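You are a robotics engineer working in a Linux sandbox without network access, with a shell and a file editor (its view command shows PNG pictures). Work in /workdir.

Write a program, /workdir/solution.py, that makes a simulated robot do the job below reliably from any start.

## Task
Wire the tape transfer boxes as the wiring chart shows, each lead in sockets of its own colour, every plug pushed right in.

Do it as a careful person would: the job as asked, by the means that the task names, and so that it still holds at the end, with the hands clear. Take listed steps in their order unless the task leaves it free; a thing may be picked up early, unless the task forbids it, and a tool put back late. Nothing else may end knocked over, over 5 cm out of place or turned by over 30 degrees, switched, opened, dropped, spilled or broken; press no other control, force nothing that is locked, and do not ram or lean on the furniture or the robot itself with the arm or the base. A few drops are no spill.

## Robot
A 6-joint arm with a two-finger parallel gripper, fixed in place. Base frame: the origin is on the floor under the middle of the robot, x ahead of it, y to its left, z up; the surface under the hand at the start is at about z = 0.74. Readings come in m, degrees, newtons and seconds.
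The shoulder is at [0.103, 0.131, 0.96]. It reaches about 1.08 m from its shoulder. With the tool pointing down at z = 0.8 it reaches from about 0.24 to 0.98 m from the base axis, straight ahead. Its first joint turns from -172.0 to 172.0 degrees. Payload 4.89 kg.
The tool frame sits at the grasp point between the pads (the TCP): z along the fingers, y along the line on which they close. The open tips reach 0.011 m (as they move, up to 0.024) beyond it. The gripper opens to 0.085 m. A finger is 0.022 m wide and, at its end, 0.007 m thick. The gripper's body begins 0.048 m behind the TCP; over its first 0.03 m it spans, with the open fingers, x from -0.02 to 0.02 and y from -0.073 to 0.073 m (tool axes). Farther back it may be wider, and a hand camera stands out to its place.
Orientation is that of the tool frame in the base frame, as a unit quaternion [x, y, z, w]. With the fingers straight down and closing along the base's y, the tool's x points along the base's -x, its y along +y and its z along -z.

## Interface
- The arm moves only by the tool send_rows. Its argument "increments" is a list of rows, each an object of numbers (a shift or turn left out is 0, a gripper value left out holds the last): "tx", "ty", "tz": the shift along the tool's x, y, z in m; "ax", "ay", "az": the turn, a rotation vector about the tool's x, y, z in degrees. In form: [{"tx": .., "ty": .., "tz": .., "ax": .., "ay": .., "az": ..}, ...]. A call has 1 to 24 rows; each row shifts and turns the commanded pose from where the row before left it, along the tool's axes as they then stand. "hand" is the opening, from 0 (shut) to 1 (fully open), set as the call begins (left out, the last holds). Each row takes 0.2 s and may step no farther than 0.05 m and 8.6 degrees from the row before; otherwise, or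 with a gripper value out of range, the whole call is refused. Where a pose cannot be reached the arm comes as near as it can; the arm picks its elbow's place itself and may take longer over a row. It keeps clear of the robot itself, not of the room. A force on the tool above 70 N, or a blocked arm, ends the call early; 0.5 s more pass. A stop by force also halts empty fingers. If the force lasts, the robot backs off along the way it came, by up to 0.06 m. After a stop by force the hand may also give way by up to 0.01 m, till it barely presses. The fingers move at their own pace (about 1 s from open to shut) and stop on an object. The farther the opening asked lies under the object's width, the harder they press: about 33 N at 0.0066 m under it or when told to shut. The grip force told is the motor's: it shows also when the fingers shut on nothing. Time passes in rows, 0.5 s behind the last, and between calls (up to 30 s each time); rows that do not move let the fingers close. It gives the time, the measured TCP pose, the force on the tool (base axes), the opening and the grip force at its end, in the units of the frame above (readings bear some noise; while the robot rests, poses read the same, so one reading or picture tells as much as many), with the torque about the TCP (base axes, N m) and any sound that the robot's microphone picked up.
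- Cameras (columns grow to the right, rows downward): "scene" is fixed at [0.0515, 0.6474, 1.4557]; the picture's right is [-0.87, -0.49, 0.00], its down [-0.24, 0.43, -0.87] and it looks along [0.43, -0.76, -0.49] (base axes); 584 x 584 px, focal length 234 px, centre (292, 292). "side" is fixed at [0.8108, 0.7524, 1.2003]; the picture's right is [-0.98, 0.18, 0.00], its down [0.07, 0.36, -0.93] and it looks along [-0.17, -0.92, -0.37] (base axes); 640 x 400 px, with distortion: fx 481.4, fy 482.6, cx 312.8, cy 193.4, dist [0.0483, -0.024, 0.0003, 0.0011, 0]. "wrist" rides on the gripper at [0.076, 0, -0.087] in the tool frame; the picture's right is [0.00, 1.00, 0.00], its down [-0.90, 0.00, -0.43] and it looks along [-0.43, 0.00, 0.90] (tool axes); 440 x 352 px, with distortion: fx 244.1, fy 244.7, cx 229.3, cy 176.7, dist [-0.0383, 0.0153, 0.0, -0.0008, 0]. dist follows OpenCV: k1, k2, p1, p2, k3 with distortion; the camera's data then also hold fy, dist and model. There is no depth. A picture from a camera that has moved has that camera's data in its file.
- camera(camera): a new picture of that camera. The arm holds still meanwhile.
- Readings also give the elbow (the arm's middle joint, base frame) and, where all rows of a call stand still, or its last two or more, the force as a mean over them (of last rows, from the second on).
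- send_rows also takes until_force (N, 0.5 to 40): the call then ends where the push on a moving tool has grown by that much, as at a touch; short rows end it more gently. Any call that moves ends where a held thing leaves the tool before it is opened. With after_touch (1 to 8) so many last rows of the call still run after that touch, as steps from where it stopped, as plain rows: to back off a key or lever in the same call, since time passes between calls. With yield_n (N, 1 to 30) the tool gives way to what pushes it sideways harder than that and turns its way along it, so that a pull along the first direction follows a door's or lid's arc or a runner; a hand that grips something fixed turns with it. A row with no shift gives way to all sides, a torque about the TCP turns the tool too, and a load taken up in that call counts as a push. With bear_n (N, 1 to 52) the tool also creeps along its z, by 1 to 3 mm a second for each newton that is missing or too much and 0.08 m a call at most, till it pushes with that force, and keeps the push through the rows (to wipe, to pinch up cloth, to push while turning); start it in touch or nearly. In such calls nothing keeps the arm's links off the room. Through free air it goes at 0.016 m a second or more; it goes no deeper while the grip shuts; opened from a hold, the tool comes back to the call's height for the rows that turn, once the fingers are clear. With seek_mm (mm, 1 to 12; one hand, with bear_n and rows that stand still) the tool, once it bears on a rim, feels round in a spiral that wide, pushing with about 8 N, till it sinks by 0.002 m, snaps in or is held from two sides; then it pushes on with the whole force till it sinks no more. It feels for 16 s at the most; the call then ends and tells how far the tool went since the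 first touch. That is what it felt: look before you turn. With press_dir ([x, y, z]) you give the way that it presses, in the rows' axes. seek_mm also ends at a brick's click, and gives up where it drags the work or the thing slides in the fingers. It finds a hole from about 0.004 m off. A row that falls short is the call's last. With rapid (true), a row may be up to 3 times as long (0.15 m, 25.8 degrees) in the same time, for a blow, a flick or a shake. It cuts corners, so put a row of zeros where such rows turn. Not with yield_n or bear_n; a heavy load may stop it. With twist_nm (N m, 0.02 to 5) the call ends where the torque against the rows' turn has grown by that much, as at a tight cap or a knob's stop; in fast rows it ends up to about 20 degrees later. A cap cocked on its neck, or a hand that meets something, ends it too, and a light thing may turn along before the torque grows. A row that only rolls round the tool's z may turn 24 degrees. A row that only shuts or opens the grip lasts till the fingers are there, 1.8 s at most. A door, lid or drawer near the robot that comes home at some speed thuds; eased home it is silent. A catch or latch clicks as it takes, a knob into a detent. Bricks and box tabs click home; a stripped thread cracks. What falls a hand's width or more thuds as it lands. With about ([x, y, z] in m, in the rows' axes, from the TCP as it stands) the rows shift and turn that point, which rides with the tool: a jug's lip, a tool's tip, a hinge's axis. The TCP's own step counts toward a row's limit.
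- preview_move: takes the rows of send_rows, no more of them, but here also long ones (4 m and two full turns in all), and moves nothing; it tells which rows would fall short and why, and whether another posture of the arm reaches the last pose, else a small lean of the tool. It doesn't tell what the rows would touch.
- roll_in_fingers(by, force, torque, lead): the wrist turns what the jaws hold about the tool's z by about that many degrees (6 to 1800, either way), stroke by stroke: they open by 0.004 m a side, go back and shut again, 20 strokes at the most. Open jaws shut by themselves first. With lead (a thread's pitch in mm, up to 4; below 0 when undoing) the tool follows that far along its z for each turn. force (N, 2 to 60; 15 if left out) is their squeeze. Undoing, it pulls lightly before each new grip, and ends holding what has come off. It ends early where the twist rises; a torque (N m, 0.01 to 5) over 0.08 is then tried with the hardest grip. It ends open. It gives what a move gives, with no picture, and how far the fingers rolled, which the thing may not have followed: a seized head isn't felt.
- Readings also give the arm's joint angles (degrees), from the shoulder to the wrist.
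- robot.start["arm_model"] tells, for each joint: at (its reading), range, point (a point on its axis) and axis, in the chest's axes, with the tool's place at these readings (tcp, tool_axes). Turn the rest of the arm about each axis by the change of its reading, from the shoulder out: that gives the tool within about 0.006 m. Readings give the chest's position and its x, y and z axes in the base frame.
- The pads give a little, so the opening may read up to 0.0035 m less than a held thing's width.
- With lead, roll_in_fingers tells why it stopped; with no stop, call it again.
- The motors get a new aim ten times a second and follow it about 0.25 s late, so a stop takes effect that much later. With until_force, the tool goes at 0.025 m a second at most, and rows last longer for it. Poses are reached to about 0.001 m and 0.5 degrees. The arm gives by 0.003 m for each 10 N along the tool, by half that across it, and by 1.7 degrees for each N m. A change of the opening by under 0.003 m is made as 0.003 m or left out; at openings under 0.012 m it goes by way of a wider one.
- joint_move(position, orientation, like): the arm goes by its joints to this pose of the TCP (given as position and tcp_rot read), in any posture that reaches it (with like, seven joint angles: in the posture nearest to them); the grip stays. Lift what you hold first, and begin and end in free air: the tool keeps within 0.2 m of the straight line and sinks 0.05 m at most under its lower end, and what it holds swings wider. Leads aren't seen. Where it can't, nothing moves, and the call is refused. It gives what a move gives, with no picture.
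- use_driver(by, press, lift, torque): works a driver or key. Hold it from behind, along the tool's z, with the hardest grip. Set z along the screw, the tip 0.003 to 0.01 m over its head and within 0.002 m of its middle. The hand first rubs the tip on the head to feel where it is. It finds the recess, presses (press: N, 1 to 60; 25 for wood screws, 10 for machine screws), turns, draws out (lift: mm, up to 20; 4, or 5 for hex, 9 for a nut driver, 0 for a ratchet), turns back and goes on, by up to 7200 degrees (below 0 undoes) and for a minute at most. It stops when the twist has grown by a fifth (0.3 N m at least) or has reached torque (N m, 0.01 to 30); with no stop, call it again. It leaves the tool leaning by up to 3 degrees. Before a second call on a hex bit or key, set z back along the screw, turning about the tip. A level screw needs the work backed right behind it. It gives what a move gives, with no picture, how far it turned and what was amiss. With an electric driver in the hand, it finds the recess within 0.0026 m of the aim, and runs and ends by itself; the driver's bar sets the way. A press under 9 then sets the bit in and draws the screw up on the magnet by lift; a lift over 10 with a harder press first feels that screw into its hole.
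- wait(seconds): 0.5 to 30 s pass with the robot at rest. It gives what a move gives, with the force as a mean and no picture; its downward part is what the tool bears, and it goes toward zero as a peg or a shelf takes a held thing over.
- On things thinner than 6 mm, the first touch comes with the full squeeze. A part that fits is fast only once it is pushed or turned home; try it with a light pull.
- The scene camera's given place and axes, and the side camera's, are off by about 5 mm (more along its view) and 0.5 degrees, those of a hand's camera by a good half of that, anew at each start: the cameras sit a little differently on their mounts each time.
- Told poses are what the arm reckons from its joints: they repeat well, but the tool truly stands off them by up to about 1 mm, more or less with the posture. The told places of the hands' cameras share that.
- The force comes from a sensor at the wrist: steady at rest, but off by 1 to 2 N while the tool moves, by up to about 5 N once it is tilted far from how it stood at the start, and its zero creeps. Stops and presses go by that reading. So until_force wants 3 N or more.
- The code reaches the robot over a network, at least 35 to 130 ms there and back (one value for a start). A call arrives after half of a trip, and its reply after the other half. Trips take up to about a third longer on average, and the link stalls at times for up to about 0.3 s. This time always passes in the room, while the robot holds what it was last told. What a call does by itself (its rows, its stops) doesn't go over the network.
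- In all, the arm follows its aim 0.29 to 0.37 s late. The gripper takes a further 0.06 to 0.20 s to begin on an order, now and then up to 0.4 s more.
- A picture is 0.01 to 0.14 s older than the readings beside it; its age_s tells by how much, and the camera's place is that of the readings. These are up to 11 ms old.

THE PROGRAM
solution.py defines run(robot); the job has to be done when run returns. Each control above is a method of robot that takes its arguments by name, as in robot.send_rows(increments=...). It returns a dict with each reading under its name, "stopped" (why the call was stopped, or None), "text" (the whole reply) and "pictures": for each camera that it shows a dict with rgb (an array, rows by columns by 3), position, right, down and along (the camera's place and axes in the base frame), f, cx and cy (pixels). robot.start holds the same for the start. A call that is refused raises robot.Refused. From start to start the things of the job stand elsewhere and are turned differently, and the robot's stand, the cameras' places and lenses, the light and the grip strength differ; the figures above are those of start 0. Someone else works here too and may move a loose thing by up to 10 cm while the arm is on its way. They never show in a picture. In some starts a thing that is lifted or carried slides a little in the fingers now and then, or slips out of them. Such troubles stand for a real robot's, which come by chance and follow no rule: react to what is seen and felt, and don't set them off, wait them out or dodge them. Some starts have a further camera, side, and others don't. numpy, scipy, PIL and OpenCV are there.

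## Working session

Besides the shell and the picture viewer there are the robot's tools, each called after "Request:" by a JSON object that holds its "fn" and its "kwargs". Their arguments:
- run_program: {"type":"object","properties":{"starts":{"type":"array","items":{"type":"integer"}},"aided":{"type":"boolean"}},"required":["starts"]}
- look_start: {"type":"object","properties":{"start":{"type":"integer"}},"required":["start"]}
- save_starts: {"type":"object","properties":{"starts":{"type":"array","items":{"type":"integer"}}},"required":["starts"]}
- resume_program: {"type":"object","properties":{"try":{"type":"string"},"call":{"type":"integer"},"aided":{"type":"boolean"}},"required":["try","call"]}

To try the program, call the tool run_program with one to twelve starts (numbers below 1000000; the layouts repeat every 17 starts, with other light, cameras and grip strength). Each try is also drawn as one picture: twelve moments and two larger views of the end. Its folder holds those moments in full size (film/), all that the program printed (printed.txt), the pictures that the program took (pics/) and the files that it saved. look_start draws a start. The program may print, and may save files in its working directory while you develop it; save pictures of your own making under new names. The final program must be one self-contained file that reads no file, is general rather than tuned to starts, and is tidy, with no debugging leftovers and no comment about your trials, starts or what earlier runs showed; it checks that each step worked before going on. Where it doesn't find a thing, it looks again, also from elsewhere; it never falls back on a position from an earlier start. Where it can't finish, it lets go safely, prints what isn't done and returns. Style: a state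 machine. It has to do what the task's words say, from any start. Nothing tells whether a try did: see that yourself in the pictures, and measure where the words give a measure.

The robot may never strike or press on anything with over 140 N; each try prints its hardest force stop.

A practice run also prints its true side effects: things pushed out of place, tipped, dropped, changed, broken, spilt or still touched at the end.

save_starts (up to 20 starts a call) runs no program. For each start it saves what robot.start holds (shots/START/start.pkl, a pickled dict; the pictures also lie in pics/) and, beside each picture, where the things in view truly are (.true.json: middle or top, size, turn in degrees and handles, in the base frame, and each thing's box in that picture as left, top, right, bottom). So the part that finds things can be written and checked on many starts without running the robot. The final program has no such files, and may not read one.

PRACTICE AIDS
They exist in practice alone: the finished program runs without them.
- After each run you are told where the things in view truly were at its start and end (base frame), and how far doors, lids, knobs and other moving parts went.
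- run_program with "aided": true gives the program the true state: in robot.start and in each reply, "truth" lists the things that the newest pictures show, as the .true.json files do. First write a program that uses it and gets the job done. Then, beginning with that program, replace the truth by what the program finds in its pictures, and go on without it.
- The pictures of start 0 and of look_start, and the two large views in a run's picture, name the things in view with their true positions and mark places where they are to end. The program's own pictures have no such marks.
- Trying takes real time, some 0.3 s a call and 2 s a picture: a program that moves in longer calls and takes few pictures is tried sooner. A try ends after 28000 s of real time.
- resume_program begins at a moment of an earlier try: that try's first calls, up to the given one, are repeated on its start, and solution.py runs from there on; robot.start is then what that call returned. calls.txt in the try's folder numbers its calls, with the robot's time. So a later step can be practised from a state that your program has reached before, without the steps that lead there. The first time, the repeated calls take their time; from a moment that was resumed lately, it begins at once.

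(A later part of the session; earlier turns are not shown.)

```bash
cd /workdir && cat src/00_head.py src/10_arm.py
```

```text
"""Wire the tape transfer boxes as the wiring chart shows.

All planning is done in the bench frame: x into the boxes (0 on their fronts),
y to the left along them, z up from the bench top. Lengths are in metres and
angles in degrees.
"""
import collections
import functools
import itertools
from dataclasses import dataclass, replace

import cv2
import numpy as np
from scipy.optimize import least_squares
from scipy.spatial.distance import cdist
from scipy.spatial.transform import Rotation, Slerp

AHEAD, LEFT, UP = np.eye(3)
YELLOW, WHITE, RED = COLOURS = ("yellow", "white", "red")

# The row of boxes: sockets from left to right, and their places along the row.
BENCH_TOP = 0.74
BENCH_FRONT, BENCH_LEFT, BENCH_RIGHT = -0.35, 0.52, -0.385
BOX_HEIGHT, SCREEN_HEIGHT, SCREEN_FROM = 0.095, 0.17, -0.205
CHART_X = 0.135
SOCKET_Z = 0.040
HOLE_SEEN_LOW = 0.002                       # seen from above, a hole looks this much lower
SOCKET_COLOURS = (YELLOW, WHITE, RED, YELLOW, YELLOW, WHITE, RED, WHITE, RED,
                  YELLOW, WHITE, RED, YELLOW, WHITE, YELLOW, WHITE)
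SOCKET_Y = np.array([471, 427, 383, 299, 255, 193, 149, 105, 61,
                     0, -44, -88, -132, -176, -256, -300]) / 1000

# A lead. Places on a plug are measured from the middle of its body towards its pin.
PLUG_TIP, PLUG_SHOULDER, PLUG_TAIL, PLUG_RADIUS = 0.0285, -0.013, -0.0215, 0.006
PIN_DEPTH = 0.014
CORD_LENGTH, CORD_RADIUS = 0.416, 0.002
STRIDE = 0.006

# The hand, in the tool frame.
MAX_OPENING, READY_OPENING = 0.085, 0.024
GRIP_AT = np.array([0.0, 0.0, 0.0215])      # where the middle of a held plug is
PRESS_AT = np.array([-0.01, 0.0, 0.015])    # where the fingers' edges meet a plug's shoulder
FINGERTIPS = np.array([(x, y, 0.024) for x in (-0.011, 0.011) for y in (-0.016, 0.016)])
GRIP_TILT, PRESS_TILT, MAX_YAW = 20.0, 10.0, 115.0
SCREEN_TILT = 6.0                           # so much more keeps the wrist off the tall screen box
CAMERA_AT = np.array([0.076, 0.0, -0.087])
CAMERA_PITCH = 25.5


def unit(v):
    return v / np.maximum(np.linalg.norm(v, axis=-1, keepdims=True), 1e-12)


def heading(yaw):
    return np.array([np.cos(np.radians(yaw)), np.sin(np.radians(yaw)), 0.0])


def yaw_of(v):
    return float(np.degrees(np.arctan2(v[1], v[0])))


def wrap(angle):
    return (angle + 180.0) % 360.0 - 180.0


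def path_lengths(path):
    return np.r_[0, np.cumsum(np.linalg.norm(np.diff(path, axis=0), axis=1))]


def along_path(path, lengths):
    return np.stack([np.interp(lengths, path_lengths(path), values) for values in path.T], -1)


def turn(axis, angle):
    return cv2.Rodrigues(np.asarray(axis, float) * np.radians(angle))[0]


def tool_axes(yaw, tilt=0.0, roll=0.0):
    """The hand faces `yaw`, leans back by `tilt` and to its right by `roll`."""
    down = np.diag([-1.0, 1.0, -1.0])
    return turn(UP, yaw) @ turn(AHEAD, roll) @ turn(LEFT, -tilt) @ down


# ---------------------------------------------------------------- arm and camera

class Kinematics:
    """Tells which poses (base frame) the arm reaches."""

    def __init__(self, start):
        model = start["arm_model"]
        axes, origin = np.array(start["chest axes"]).T, np.array(start["chest position"])
        self.home, self.limits = np.radians(model["at"]), np.radians(model["range"])
        self.points = np.array(model["point"]) @ axes.T + origin
        self.axes = np.array(model["axis"]) @ axes.T
        self.tcp = axes @ model["tcp"] + origin
        self.tool = axes @ np.array(model["tool_axes"]).T

    def forward(self, joints):
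        rot, shift, axes, points = np.eye(3), np.zeros(3), [], []
        for axis, point, angle in zip(self.axes, self.points, joints - self.home):
            axes.append(rot @ axis)
            points.append(rot @ point + shift)
            step = cv2.Rodrigues(axis * angle)[0]
            shift, rot = shift + rot @ (point - step @ point), rot @ step
        return rot @ self.tcp + shift, rot @ self.tool, np.array(axes), np.array(points)

    def elbow_bend(self, position, rot):
        """The elbow's bend at this pose, or 0 if the pose is out of reach."""
        joints = self.home.copy()
        for _ in range(30):
            tcp, tool, axes, points = self.forward(joints)
            error = np.r_[position - tcp, 0.3 * cv2.Rodrigues(rot @ tool.T)[0].ravel()]
            if np.linalg.norm(error) < 3e-4:
                return float(np.degrees(joints[3]))
            jac = np.r_[np.cross(axes, tcp - points).T, 0.3 * axes.T]
            step = jac.T @ np.linalg.solve(jac @ jac.T + 1e-4 * np.eye(6), error)
            joints = np.clip(joints + step * min(1.0, 0.4 / np.abs(step).max()), *self.limits.T)
        return 0.0


def hand_fits(position, rot):
    """Whether the hand at this pose keeps off the boxes and the things right of the leads."""
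    corners = [(0.011, 0.019, 0.024), (0.011, 0.026, -0.014), (0.014, 0.044, -0.028), (0.02, 0.06, -0.048),
               (0.02, 0.06, -0.078), (0.044, 0.02, -0.08), (0.055, 0.02, -0.11), (0.045, 0.04, -0.12), (0.055, 0.02, -0.15)]
    points = [(a * x, b * y, z) for x, y, z in corners for a in (-1, 1) for b in (-1, 1)]
    x, y, z = (position + np.array(points + [CAMERA_AT + (0.02, b * 0.03, 0) for b in (-1, 1)]) @ rot.T).T
    return not np.any((x > -0.003) & (z < np.where(y < SCREEN_FROM, SCREEN_HEIGHT, BOX_HEIGHT))
                      | (y < BENCH_RIGHT) & (z < 0.05))


def more_tilt(socket):
    """How much farther than usual the hand has to lean back at a socket."""
    return SCREEN_TILT if socket is not None and SOCKET_Y[socket] < SCREEN_FROM else 0.0


def holding(point, rot):
    """Where the hand is with its pads round `point` and its fingertips a plug's radius lower."""
    return point - rot @ GRIP_AT - (((FINGERTIPS - GRIP_AT) @ rot[2]).min() + PLUG_RADIUS) * UP


class View:
    """A wrist picture, freed of distortion, with its camera's pose in the bench frame."""

    def __init__(self, picture):
        self.lens = np.array([[picture["f"], 0, picture["cx"]],
                              [0, picture.get("fy", picture["f"]), picture["cy"]], [0, 0, 1]], float)
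        raw = np.ascontiguousarray(picture["rgb"])
        maps = cv2.initUndistortRectifyMap(self.lens, np.array(picture.get("dist", np.zeros(5)), float),
                                           None, self.lens, raw.shape[1::-1], cv2.CV_32FC1)
        self.rgb = cv2.remap(raw, *maps, cv2.INTER_LANCZOS4, borderMode=cv2.BORDER_REPLICATE)
        u, _, vt = np.linalg.svd(np.array([picture[k] for k in ("right", "down", "along")], float))
        self.rot = self.told_rot = u @ vt
        self.centre = self.told_centre = np.array(picture["position"], float)

    def place(self, axes, origin, mount):
        """Express the pose in the frame (axes, origin), with the mount's error taken out."""
        self.rot = cv2.Rodrigues(mount[:3])[0] @ self.told_rot @ axes
        self.centre = axes.T @ (self.told_centre + mount[3:] @ self.told_rot - origin)
        return self

    def project(self, points):
        local = (np.asarray(points) - self.centre) @ (self.lens @ self.rot).T
        return local[..., :2] / np.maximum(local[..., 2:], 1e-3)

    def on_plane(self, pixels, axis, level):
        """Where the pixels' rays meet the plane on which coordinate `axis` is `level`."""
        rays = np.insert(np.asarray(pixels, float), 2, 1.0, axis=-1) @ np.linalg.inv(self.lens).T @ self.rot
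        return self.centre + rays * ((level - self.centre[axis]) / rays[..., axis, None])

    def clear(self, pixels):
        """Which pixels lie in the picture and are not hidden by the hand."""
        u, v = np.moveaxis(pixels, -1, 0)
        height, width = self.rgb.shape[:2]
        x, y = np.abs(u - self.lens[0, 2]) / self.lens[0, 0], (v - self.lens[1, 2]) / self.lens[1, 1]
        hidden = (y > 0.05) & (x > 0.06) & (x < 0.23 + 0.7 * (y - 0.05)) | (y > 0.3)
        return (u > 1) & (v > 1) & (u < width - 2) & (v < height - 2) & ~hidden

    def resample(self, points, image=None):
        """The picture, or a map made from it, as seen at a grid of points."""
        return cv2.remap(self.rgb if image is None else image, self.project(points).astype(np.float32), None,
                         cv2.INTER_CUBIC, borderMode=cv2.BORDER_REPLICATE)


class Arm:
    """Moves the tool in the bench frame and keeps track of the commanded pose."""

    def __init__(self, robot):
        self.robot, self.reply = robot, robot.start
        self.kinematics = Kinematics(robot.start)
        self.axes, self.origin = np.eye(3), np.array([0.0, 0.0, BENCH_TOP])
        self.mount = np.zeros(6)
        self.sounds = collections.Counter()
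        self.sync()

    @property
    def position(self):
        return self.axes.T @ (np.array(self.reply["position"]) - self.origin)

    @property
    def rot(self):
        return self.axes.T @ Rotation.from_quat(self.reply["tcp_rot"]).as_matrix()

    @property
    def force(self):
        return self.axes.T @ np.array(self.reply["contact_force"])

    @property
    def opening(self):
        return self.reply["opening"]

    def sync(self):
        self.aim, self.aim_rot = self.position, self.rot

    def stands_at(self, position, rot):
        return np.linalg.norm(self.position - position) < 0.003 and np.linalg.norm(self.rot - rot) < 0.06

    def set_frame(self, axes, origin):
        self.aim = axes.T @ (self.axes @ self.aim + self.origin - origin)
        self.aim_rot = axes.T @ self.axes @ self.aim_rot
        self.axes, self.origin = axes, origin

    def bend(self, position, rot):
        return self.kinematics.elbow_bend(self.axes @ position + self.origin, self.axes @ rot)

    def rows_to(self, position, rot, step, swing):
        """Rows of a straight move from the commanded pose, which they advance."""
        twist = Rotation.from_matrix(self.aim_rot.T @ rot).as_rotvec(degrees=True)
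        count = int(np.ceil(max(np.linalg.norm(position - self.aim) / step, np.linalg.norm(twist) / swing, 1e-9)))
        rows = []
        for i in range(count):
            axes = self.aim_rot @ Rotation.from_rotvec(twist * i / count, degrees=True).as_matrix()
            values = np.r_[axes.T @ (position - self.aim), twist] / count
            rows.append(dict(zip(("tx", "ty", "tz", "ax", "ay", "az"), map(float, values))))
        self.aim, self.aim_rot = np.array(position, float), rot
        return rows

    def send(self, rows, opening=None, **options):
        """Run the rows; True if nothing stopped them."""
        if opening is not None:
            options["hand"] = float(np.clip(opening / MAX_OPENING, 0, 1))
        for first in range(0, len(rows), 24):
            self.reply = self.robot.send_rows(increments=rows[first:first + 24], **options)
            self.sounds.update(sound for sound in ("snap", "pop") if sound in str(self.reply.get("heard")))
            if self.reply["stopped"]:
                break
        if self.reply["stopped"] or not rows[-1]:
            self.sync()
        return not self.reply["stopped"]

    def set_opening(self, opening):
        self.send([{}], opening)

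    def move(self, *poses, step=0.045, swing=8.0, rest=0, **options):
        """Go through the poses, each a position or a pair (position, axes)."""
        rows = []
        for pose in poses:
            position, rot = pose if isinstance(pose, tuple) else (pose, self.aim_rot)
            rows += self.rows_to(position, rot, step, swing)
        return self.send(rows + [{}] * rest, **options)

    def venture(self, way, retreat, **options):
        """Follow a way; True if nothing held the hand. Else ease off, and with `retreat` go all the way back."""
        poses = [(self.aim, self.aim_rot)]
        for pose in way:
            poses.append(pose if isinstance(pose, tuple) else (pose, poses[-1][1]))
        if self.move(*poses[1:], **options) and np.linalg.norm(self.force) < options["until_force"]:
            return True
        points = np.array([position for position, _ in poses])
        gaps = np.linalg.norm(points - self.aim, axis=1)
        passed = int(np.argmin(gaps[:-1] + gaps[1:] - np.diff(path_lengths(points))))
        self.move(self.aim + min(0.012, gaps[passed]) * unit(points[passed] - self.aim), step=0.004, rest=1)
        for pose in poses[passed::-1] if retreat else ():
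            self.move(pose, **options)
        return False

    def push(self, distance, force):
        """Push towards the boxes, giving way sideways, and ease off again."""
        self.move(self.aim + distance * AHEAD, step=0.002, until_force=force, yield_n=1.5)
        note('   felt', -self.force[0], (self.aim - self.position) * 1000)
        self.move(np.r_[self.position[0] - 0.0005, self.aim[1:]], step=0.004, rest=1)

    def travel(self, position, rot, **options):
        """Go to a pose above the cords, and round the boxes where they are in the way."""
        between = Slerp([0, 1], Rotation.from_matrix([self.aim_rot, rot]))
        if all(hand_fits(self.aim + t * (position - self.aim), between(t).as_matrix()) for t in np.linspace(0.1, 0.9, 9)):
            return self.move((position, rot), **options)
        start, end = (np.array([min(p[0], -0.08), p[1], max(p[2], 0.11)]) for p in (self.aim, position))
        return self.move(start, (end, rot), position, **options)

    def view(self, picture=None):
        picture = picture or self.robot.camera(camera="wrist")["pictures"]["wrist"]
        return View(picture).place(self.axes, self.origin, self.mount)

    def reaches(self, position, rot):
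        return self.bend(position, rot) > 22

    def viewpoint(self, target, distance, yaw, pitch, slant):
        rot = turn(AHEAD, slant) @ tool_axes(yaw, pitch - CAMERA_PITCH)
        return target - distance * (rot @ turn(LEFT, -CAMERA_PITCH) @ UP) - rot @ CAMERA_AT, rot

    def look_at(self, target, distance, yaw, pitch, slants=(0,)):
        """Views of `target`, from `pitch` behind the vertical and each of `slants` to the right of it.

        Where that is out of reach, they slant further to the robot's side.
        """
        outward = np.sign(target[1] + (self.axes.T @ self.origin)[1])
        for extra in range(0, 55, 5):
            poses = [self.viewpoint(np.array(target), distance, yaw, pitch, slant + outward * extra) for slant in slants]
            if all(self.reaches(*pose) for pose in poses):
                break
        views = []
        for pose in poses:
            self.travel(*pose, rest=1, opening=READY_OPENING)
            views.append(self.view())
        return views
```

```bash
cd /workdir && cat src/60_job.py
```

```text
# ---------------------------------------------------------------- the job

class Job:
    """The state machine. Each state is a method that returns the next state, or None at the end."""

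    MAX_ROUNDS = 80

    def __init__(self, robot):
        self.robot, self.arm = robot, Arm(robot)
        self.sockets = np.c_[np.zeros(len(SOCKET_Y)), SOCKET_Y, np.full(len(SOCKET_Y), SOCKET_Z)]
        self.chart, self.leads, self.tints = None, [], []
        self.seated = {}                        # socket -> plug
        self.unsure = set()                     # sockets whose plugs may not be right in
        self.setbacks = []                      # (plug as it lay, place of the grasp) for each try
        self.levels = [0.0]                     # heights at which the fingers felt the bench top
        self.counts = collections.Counter()     # how often things were tried
        self.plug = self.socket = self.grasp = self.held_at = self.held_axis = self.roll = None
        self.tangled = False                    # whether a cord may have gone round a finger
        self.coming = []                        # (weight, balls) of the cords yet to be laid

    def run(self):
        state = self.locate
        while state:
            note(state.__name__, self.arm.reply["time"], self.robot.n)
            try:
                state = state()
            except self.robot.Refused as refusal:
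                print(f"A move was refused: {refusal}")
                self.arm.sync()
                state = self.let_go if self.may_try("refused", 3) else self.finish if state != self.finish else None

    def may_try(self, what, limit):
        self.counts[what] += 1
        return self.counts[what] <= limit

    def tried(self, plug):
        """The places at which the plug was taken in vain as it now lies."""
        return [point for earlier, point in self.setbacks if plug.same_as(earlier)]

    def set_back(self, plug, point):
        self.setbacks.append((Plug(plug.colour, plug.centre, plug.axis), point))

    # -- getting to know the bench

    def locate(self):
        """Look round from well above the bench, until two views agree on where the row of sockets is."""
        arm, rows = self.arm, []
        arm.set_frame(np.eye(3), BENCH_TOP * UP)
        for (reach, height, tilt), bearing in itertools.product(((0.46, 0.32, 18), (0.54, 0.3, 24)), (-25, -8, -42, 10, -58, 26)):
            arm.move((reach * heading(bearing) + height * UP, tool_axes(bearing, tilt)), rest=1, opening=MAX_OPENING)
            row = match_socket_row(arm.view())
            note('row', bearing, row)
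            if row and any(same_row(row, other) for other in rows):
                arm.set_frame(turn(UP, row[1]), np.r_[row[0], BENCH_TOP])
                return self.measure
            rows += [row] if row else []
        return self.finish

    def measure(self):
        """Measure the sockets from near by, with more views until most of them are seen twice."""
        if not self.may_try("measure", 2):
            return self.finish
        views = []
        for shift, side in ((0.0, 1), (0.04, -1), (-0.04, 1)):
            for y, yaw, pitch, distance in ((0.44, 25, 50, 0.22), (0.35, -15, 62, 0.2), (0.18, 25, 42, 0.22),
                                            (0.03, -25, 55, 0.2), (-0.13, 25, 60, 0.22), (-0.23, -20, 45, 0.22)):
                views += self.arm.look_at((0, y + shift, 0.05), distance, side * yaw, pitch)
            for _ in range(2):
                self.sockets, sightings = survey_sockets(self.arm, views, self.sockets)
            note('cal', self.arm.origin * 1000, self.arm.mount * 1000, sightings)
            if np.count_nonzero(sightings > 1) >= 11 and sightings[:3].sum() > 2 and sightings[-3:].sum() > 2:
                return self.read
        self.arm.move(self.arm.aim * (0, 1, 0) + (-0.15, 0, 0.3))
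        return self.locate

    def read(self):
        """Read the wiring chart, from other places too where that fails."""
        for y, distance, pitch in ((0.11, 0.39, 86), (0.09, 0.43, 78), (0.13, 0.36, 82), (0.11, 0.46, 70), (0.07, 0.39, 90)):
            self.chart = read_chart(self.arm.look_at((CHART_X, y, 0.26), distance, 0, pitch)[0])
            note('chart', self.chart)
            if self.chart:
                return self.survey
        return self.finish

    def look_along(self, x, ys, distance, pitch, slants=(0,)):
        """Add a row of views along the bench, starting at the nearer end."""
        for y in sorted(ys, reverse=bool(self.arm.aim[1] > np.mean(ys))):
            self.tints += map(Tints, self.arm.look_at((x, y, 0), distance, 0, pitch, slants))

    def make_out_leads(self):
        volume = Volume(self.tints)
        for k in range(len(self.sockets)):
            plug = plug_in(self.sockets, k)
            if k in self.seated and volume.shows(plug, 1) < 0.3:
                note('gone', k)
                del self.seated[k]
                self.unsure.discard(k)
            elif k not in self.seated and volume.shows(plug, 0) > 0.5 and self.may_try(("found seated", k), 2):
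                note('found seated', k)
                self.seated[k] = plug
                self.unsure.add(k)
        return find_leads(self.tints, volume, self.seated, self.chart, self.leads, lambda plug: len(self.tried(plug)) > 6)

    def survey(self):
        """Look over the whole bench and find the leads; where in doubt, look more closely."""
        if not self.may_try("survey", self.MAX_ROUNDS):
            return self.finish
        self.tints = []
        self.look_along(-0.025, np.linspace(-0.27, 0.41, 5), 0.43, 17)
        leads = self.make_out_leads() if self.leads else []
        doubtful = [lead.cord[:, 1] for lead in leads if lead.doubtful]
        if doubtful or len(leads) < len(self.chart):
            note('doubt', show_leads(leads))
            span = np.concatenate(doubtful) if len(leads) == len(self.chart) else SOCKET_Y
            self.look_along(-0.2, (-0.2, 0.07, 0.34), 0.36, 5)
            if self.leads:
                places = [y for y in np.linspace(-0.33, 0.47, 9) if span.min() - 0.06 < y < span.max() + 0.06]
                self.look_along(-0.035, places or [0.0], 0.26, 26, (-18, 18))
            leads = self.make_out_leads()
        self.leads = leads
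        dump('survey', [tint.view for tint in self.tints], self)
        return self.plan

    # -- choosing and taking a plug

    def plan(self):
        """Choose the move that leaves the other loose plugs free to be taken."""
        if self.arm.sounds.pop("pop", 0):
            self.unsure.update(self.seated)
        if self.unsure:
            return self.press
        if len(self.seated) == len(self.sockets):
            return self.finish
        grasps = {plug: choose_grasp(self.arm, plug, self.leads, self.tried(plug))
                  for lead in self.leads for plug in lead.loose}
        grasps |= {plug: Grasp(plug, -0.002, plug.at(-0.002), 0.0, 2 * self.counts["unplug", k], square=True)
                   for k, plug in self.seated.items()}
        moves = [move for move in open_moves(self.leads, self.chart, self.sockets) if grasps[move.plug]]
        if not moves:
            return self.survey if self.may_try(("no move", len(self.seated)), 3) else self.finish
        for move in moves:
            weigh_move(move, self.leads, self.sockets, grasps)
            move.cost += 0.2 * len(self.tried(move.plug)) + 0.5 * self.counts["miss", move.socket]
        moves.sort(key=lambda move: move.cost)
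        note('moves', [(round(m.cost, 2), m.plug.colour[0], round(m.plug.centre[1] * 1000), m.socket, len(m.buried), 'c' if grasps[m.plug].on_cord else 'q' if grasps[m.plug].square else 'a') for m in moves[:6]])
        move = moves[0]
        self.plug, self.socket = move.plug, move.socket
        if move.buried and grasps[move.plug].square and self.may_try(("make way", move.socket), 3):
            self.plug, self.socket = move.buried[0], None
        self.coming = [(2.0, move.cord), (1.0, move.final_cord)] if self.socket is None else []
        own = min((other for other in moves if other.plug is self.plug), key=lambda other: other.cost, default=move).socket
        self.coming += [(0.4, likely_cord(plug_in(self.sockets, i), plug_in(self.sockets, j))) for i, j in self.chart
                        if own not in (i, j) and not (i in self.seated and j in self.seated)]
        self.grasp = grasps[self.plug]
        if self.plug.socket is not None:
            return self.unplug
        return self.take if self.grasp.on_cord else self.inspect

    def inspect(self):
        """Measure the chosen plug from near by, and settle how to take it."""
        plug, tried = self.plug, self.tried(self.plug)
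        target = np.array([min(plug.centre[0] + 0.025, -0.02), plug.centre[1], plug.centre[2]])
        views = self.arm.look_at(target, 0.23, 0, 22, (-28, 0, 28)) if tried else self.arm.look_at(target, 0.215, 0, 30, (-16, 16))
        others = [other for lead in self.leads for other in lead.plugs if other is not plug and other.score]
        tints, offsets = [Tints(view) for view in views], np.arange(-2, 3) * 0.004
        fits = [fit_plug(tints, plug.colour, np.r_[plug.centre[:2], height], [plug.yaw], others, offsets, offsets)
                for height in (plug.centre[2], PLUG_RADIUS)]
        found = max(filter(None, fits), key=lambda fit: fit.score, default=None)
        dump('inspect', views, self, found)
        note('plug', plug.colour, plug.centre * 1000, plug.yaw, plug.pitch, found and (found.centre * 1000, found.yaw, found.pitch, found.score))
        if found and found.score > 0.6 and found.same_as(plug):
            plug.centre, plug.axis = found.centre, found.axis
            self.grasp = choose_grasp(self.arm, plug, self.leads, tried, GRIP_TILT + more_tilt(self.socket))
        elif tried:
            self.grasp.square = False
        else:
            self.grasp = None
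        if self.grasp:
            return self.take
        self.set_back(plug, plug.centre)
        return self.survey

    def take(self):
        """Come down on the plug, feel for the bench top, and shut the fingers."""
        arm, grasp = self.arm, self.grasp
        note('grasp', grasp.square, grasp.on_cord, grasp.opening, grasp.cost, self.socket, grasp.point * 1000, grasp.along * 1000, grasp.yaw)
        self.set_back(grasp.plug, grasp.point)
        self.tangled = grasp.on_cord
        position = holding(grasp.point, grasp.rot)
        above = position + (0.062 - grasp.point[2]) * UP
        arm.travel(above, grasp.rot, opening=grasp.opening, rest=1)
        if not arm.stands_at(above, grasp.rot) or not arm.move(position + 0.008 * UP, step=0.005, until_force=5, rest=1):
            note('blocked', (arm.position - position) * 1000, arm.force, arm.reply['stopped'])
            return self.let_go
        height = self.touch_down(position)
        if grasp.square and height > 0.002:     # a finger stands on a cord: go down again, closer to the plug
            arm.move(arm.aim + 0.002 * UP)
            arm.set_opening(0.0155)
            height = self.touch_down(position)
        grasp.square &= abs(height) < 0.002 or 0 < height < 0.0045 and not self.may_try(("high grip", self.socket), 1)
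        arm.move(np.r_[position[:2], arm.aim[2] + (0.0008 if grasp.on_cord else 0.0015)])
        arm.set_opening(0)
        note('grip', arm.opening * 1000, arm.reply['finger_force'], arm.force)
        if not (0.0012 < arm.opening < 0.0095 if grasp.on_cord else 0.005 < arm.opening < 0.019):
            return self.let_go
        grasp.square &= 0.0105 < arm.opening < 0.0135
        self.held_axis = unit(arm.rot.T @ np.cross(arm.rot @ LEFT, UP) * (1, 0, 1))
        self.held_at = arm.rot.T @ (grasp.point - arm.position) * (1, 0, 1) - grasp.along * self.held_axis
        note('held', self.held_at * 1000, self.held_axis)
        return self.carry if grasp.square and self.socket is not None else self.shift

    def touch_down(self, position):
        """Lower the hand till it touches; how much higher that is than where it usually feels the bench top."""
        self.arm.move(position - 0.006 * UP, step=0.003, until_force=3)
        level = self.arm.position[2] - position[2] + 0.0008
        height = level - np.median(self.levels)
        note('touch', True, level * 1000, (self.arm.position - position) * 1000)
        if abs(height) < 0.002:
            self.levels.append(level)
        return height

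    def unplug(self):
        """Take a seated plug and pull it out, so as to put it into the lead's other socket."""
        arm, k = self.arm, self.plug.socket
        self.counts["unplug", k] += 1
        self.held_axis = tool_axes(0, GRIP_TILT + max(more_tilt(k), more_tilt(self.socket))).T @ AHEAD
        self.held_at = GRIP_AT - self.grasp.along * self.held_axis
        roll = self.upright_enough(lambda roll: self.socket_pose(k, 0.022, roll))
        position, self.grasp.rot = self.socket_pose(k, PIN_DEPTH, roll)
        arm.travel(position + 0.035 * UP, self.grasp.rot, opening=READY_OPENING, rest=1)
        if not arm.move(position, step=0.005, until_force=5, rest=1):
            return self.let_go
        arm.set_opening(0)
        pulled = arm.move(position - 0.028 * AHEAD, step=0.002, until_force=38, rest=1)
        note('unplugged', k, pulled, arm.opening * 1000, arm.force, dict(arm.sounds))
        if not (arm.sounds.pop("pop", 0) and pulled and arm.opening > 0.0105):
            self.unsure.add(k)
            return self.let_go
        self.seated.pop(k).socket = None
        return self.carry

    def way_out(self):
        """The first place to go to with the held plug: back from the boxes, or from under a cord."""
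        arm, plug = self.arm, self.plug
        if arm.aim[2] > 0.05:
            return arm.aim - max(arm.aim[0] + 0.06, 0) * AHEAD
        balls = obstacles(self.leads, plug)
        roofed = crosses(plug.at(np.linspace(self.grasp.along, PLUG_TIP, 8)), balls[balls[:, 2] > plug.centre[2]], 0.004)
        return arm.aim + 0.004 * UP - roofed * (PLUG_TIP - self.grasp.along) * heading(plug.yaw)

    def shift(self):
        """Lay the held plug down where it is free, or draw it there by its cord."""
        arm, grasp = self.arm, self.grasp
        avoided = [plug.centre for plug, _ in self.setbacks[-8:] if plug.colour == grasp.plug.colour]
        shift = choose_shift(arm, grasp, self.leads, self.coming, avoided)
        note('spot', shift.plug.centre * 1000, round(shift.plug.yaw), shift.blocked)
        rot = turn(UP, shift.swing) @ grasp.rot
        position = holding(shift.point, rot)
        low = [arm.aim + 0.007 * UP, (position + 0.009 * UP, rot)]
        if grasp.on_cord:
            moved = arm.venture(low, False, step=0.002, until_force=6)
        elif not shift.blocked and arm.aim[2] < 0.05:
            moved = arm.venture(low, False, step=0.005, swing=4, until_force=9)
        else:
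            out, high = self.way_out(), position + 0.05 * UP
            way = [out, np.r_[out[:2], max(out[2], high[2])], (high, rot), position + 0.009 * UP]
            moved = arm.venture(way, True, step=0.005, swing=4, until_force=9)
        note('shifted', None if moved else 'snag', arm.opening * 1000)
        arm.move(np.r_[arm.aim[:2], position[2] - 0.005], step=0.003, until_force=3)
        arm.move(arm.aim + 0.001 * UP)
        self.tangled |= not moved
        if moved:
            grasp.plug.centre, grasp.plug.axis = shift.plug.centre, shift.plug.axis
        return self.let_go

    def let_go(self):
        """Open the fingers and draw them out of the leads, the way they point."""
        arm, pointing = self.arm, self.arm.aim_rot @ UP
        arm.set_opening(min(arm.opening + 0.008, READY_OPENING))
        out = arm.aim + max(0.11 - arm.aim[2], 0.01) / pointing[2] * pointing
        if not arm.move(np.r_[min(out[0], arm.aim[0]), out[1:]], step=0.01, until_force=6) or self.tangled:
            return self.shed
        return self.press if self.unsure else self.survey

    def shed(self):
        """Make sure that no cord hangs on the fingers: tip them forward, open wide, and rise till one would pull."""
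        arm, attempt = self.arm, ("shed", self.counts["survey"])
        if not self.may_try(attempt, 4):
            return self.finish
        force, spot = 6 * self.counts[attempt], np.array([min(arm.aim[0], -0.11), arm.aim[1], 0.1])
        yaw = np.clip(yaw_of(arm.aim_rot @ LEFT) - 90 + (0, 0, 50, -100, 50)[self.counts[attempt]], -MAX_YAW, MAX_YAW)
        rots = [tool_axes(yaw, tilt) for tilt in (-15, -5, 5, 15)]
        rot = next((rot for rot in rots if hand_fits(spot, rot) and arm.reaches(spot, rot)), arm.aim_rot)
        arm.move((spot, rot), step=0.01, swing=5, until_force=force)
        high = np.array([-0.2, np.clip(spot[1], -0.1, 0.05), 0.38])
        free = arm.venture([arm.aim + 0.04 * UP, (high, tool_axes(0))], True, opening=0.06, step=0.02, until_force=force)
        note('shed', free, arm.force, arm.reply['stopped'], arm.reply.get('heard'))
        self.tangled = not free
        return self.shed if self.tangled else self.press if self.unsure else self.survey

    # -- plugging it in

    def upright_enough(self, pose):
        """The least roll of the hand at which the arm reaches `pose(roll)`."""
        return next((roll for roll in range(0, 45, 5) if self.arm.reaches(*pose(roll))), 45)

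    def socket_pose(self, k, depth, roll):
        """The pose in which the held plug's pin is `depth` inside socket `k`."""
        pitch = np.degrees(np.arcsin((tool_axes(0, GRIP_TILT) @ self.held_axis)[2]))
        rot = tool_axes(0, GRIP_TILT - pitch, roll)
        return self.sockets[k] + (depth - PLUG_TIP) * AHEAD - rot @ self.held_at, rot

    def depth(self):
        return (self.arm.position + self.arm.rot @ (self.held_at + PLUG_TIP * self.held_axis) - self.sockets[self.socket])[0]

    def carry(self):
        """Carry the plug over the other leads, to just before its socket."""
        arm = self.arm
        self.roll = self.upright_enough(lambda roll: self.socket_pose(self.socket, 0.022, roll))
        position, rot = self.socket_pose(self.socket, -0.02, self.roll)
        out, over = self.way_out(), position + 0.028 * UP
        risen = np.array([min(out[0], over[0]), out[1], over[2]])
        turned = np.array([np.clip(risen[0], -0.09, over[0]), over[1], over[2]])
        way = [out, out + 0.011 * UP, risen, (turned, rot), over, position, position + 0.014 * AHEAD]
        arrived = arm.venture(way, True, step=0.005, swing=4, until_force=9, rest=2)
        note('carried', arrived, self.roll, arm.opening * 1000, arm.force, arm.reply['stopped'])
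        if arm.opening < 0.009:
            return self.let_go
        return self.insert if arrived else self.shift

    def insert(self):
        """Put the pin into the hole and push it home."""
        arm, snaps = self.arm, self.arm.sounds["snap"]
        entered = arm.move(self.socket_pose(self.socket, 0.0068, self.roll), step=0.002, until_force=9)
        report(self, 'enter')
        if self.depth() < (0.0035 if entered else 0.0046):
            arm.send([{}] * 10, bear_n=12, seek_mm=5, press_dir=[float(v) for v in arm.aim_rot.T @ AHEAD])
            report(self, 'seek')
        if self.depth() > 0.0035:
            arm.push(0.0215 - self.depth(), 27)
            report(self, 'push')
        if arm.sounds["snap"] == snaps and self.depth() < 0.006:
            self.counts["miss", self.socket] += 1
            return self.shift
        self.seated[self.socket] = plug_in(self.sockets, self.socket)
        self.plug.centre, self.plug.axis = self.seated[self.socket].centre, AHEAD
        if arm.sounds["snap"] == snaps:
            self.unsure.add(self.socket)
        return self.let_go

    def press(self):
        """Push on the shoulder of a plug that may not be right in, and feel how deep it sits."""
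        def pose(depth, roll):
            rot = tool_axes(0, PRESS_TILT + more_tilt(k), roll)
            return self.sockets[k] + (depth - PLUG_TIP + PLUG_SHOULDER) * AHEAD - rot @ PRESS_AT, rot

        arm, snaps, k = self.arm, self.arm.sounds["snap"], min(self.unsure)
        roll = self.upright_enough(lambda roll: pose(0.03, roll))
        behind, rot = pose(0.0, roll)
        arm.travel(behind + 0.035 * UP, rot, opening=0.02, rest=1)
        home = False
        if arm.move(behind, step=0.005, until_force=5, rest=1):
            arm.set_opening(0.0085)
            touched = not arm.move(pose(PIN_DEPTH + 0.005, roll), step=0.002, until_force=8)
            home = touched and (arm.position - behind)[0] > PIN_DEPTH - 0.0035
            report2(self, 'contact')
            if touched and not home:
                arm.push(0.022, 38)
                home = arm.sounds["snap"] > snaps or (arm.position - behind)[0] > PIN_DEPTH - 0.0025
                report2(self, 'pressed')
        note('press', k, 'home', home, 'snap', arm.sounds["snap"] > snaps)
        if home:
            self.unsure.remove(k)
        elif not self.may_try(("press", k), 2):
            self.unsure.remove(k)
            del self.seated[k], self.counts["press", k]
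        arm.move(arm.aim - 0.003 * AHEAD)
        return self.let_go

    def finish(self):
        """Take the hand away, and tell what isn't done."""
        arm = self.arm
        arm.move(np.r_[min(arm.aim[0], -0.1), arm.aim[1], 0.25] if self.chart else arm.aim + 0.03 * UP, rest=1)
        left = [k + 1 for k in range(len(self.sockets)) if k not in self.seated or k in self.unsure]
        if not self.chart:
            print("Not done: the sockets and the wiring chart could not be made out; nothing is plugged in.")
        elif left:
            print(f"Not done: sockets {left}, counted from the left, have no plug pushed right in.")
        else:
            print("Done: all leads are plugged in as the chart shows.")
        note('done', left)


def run(robot):
    Job(robot).run()
```

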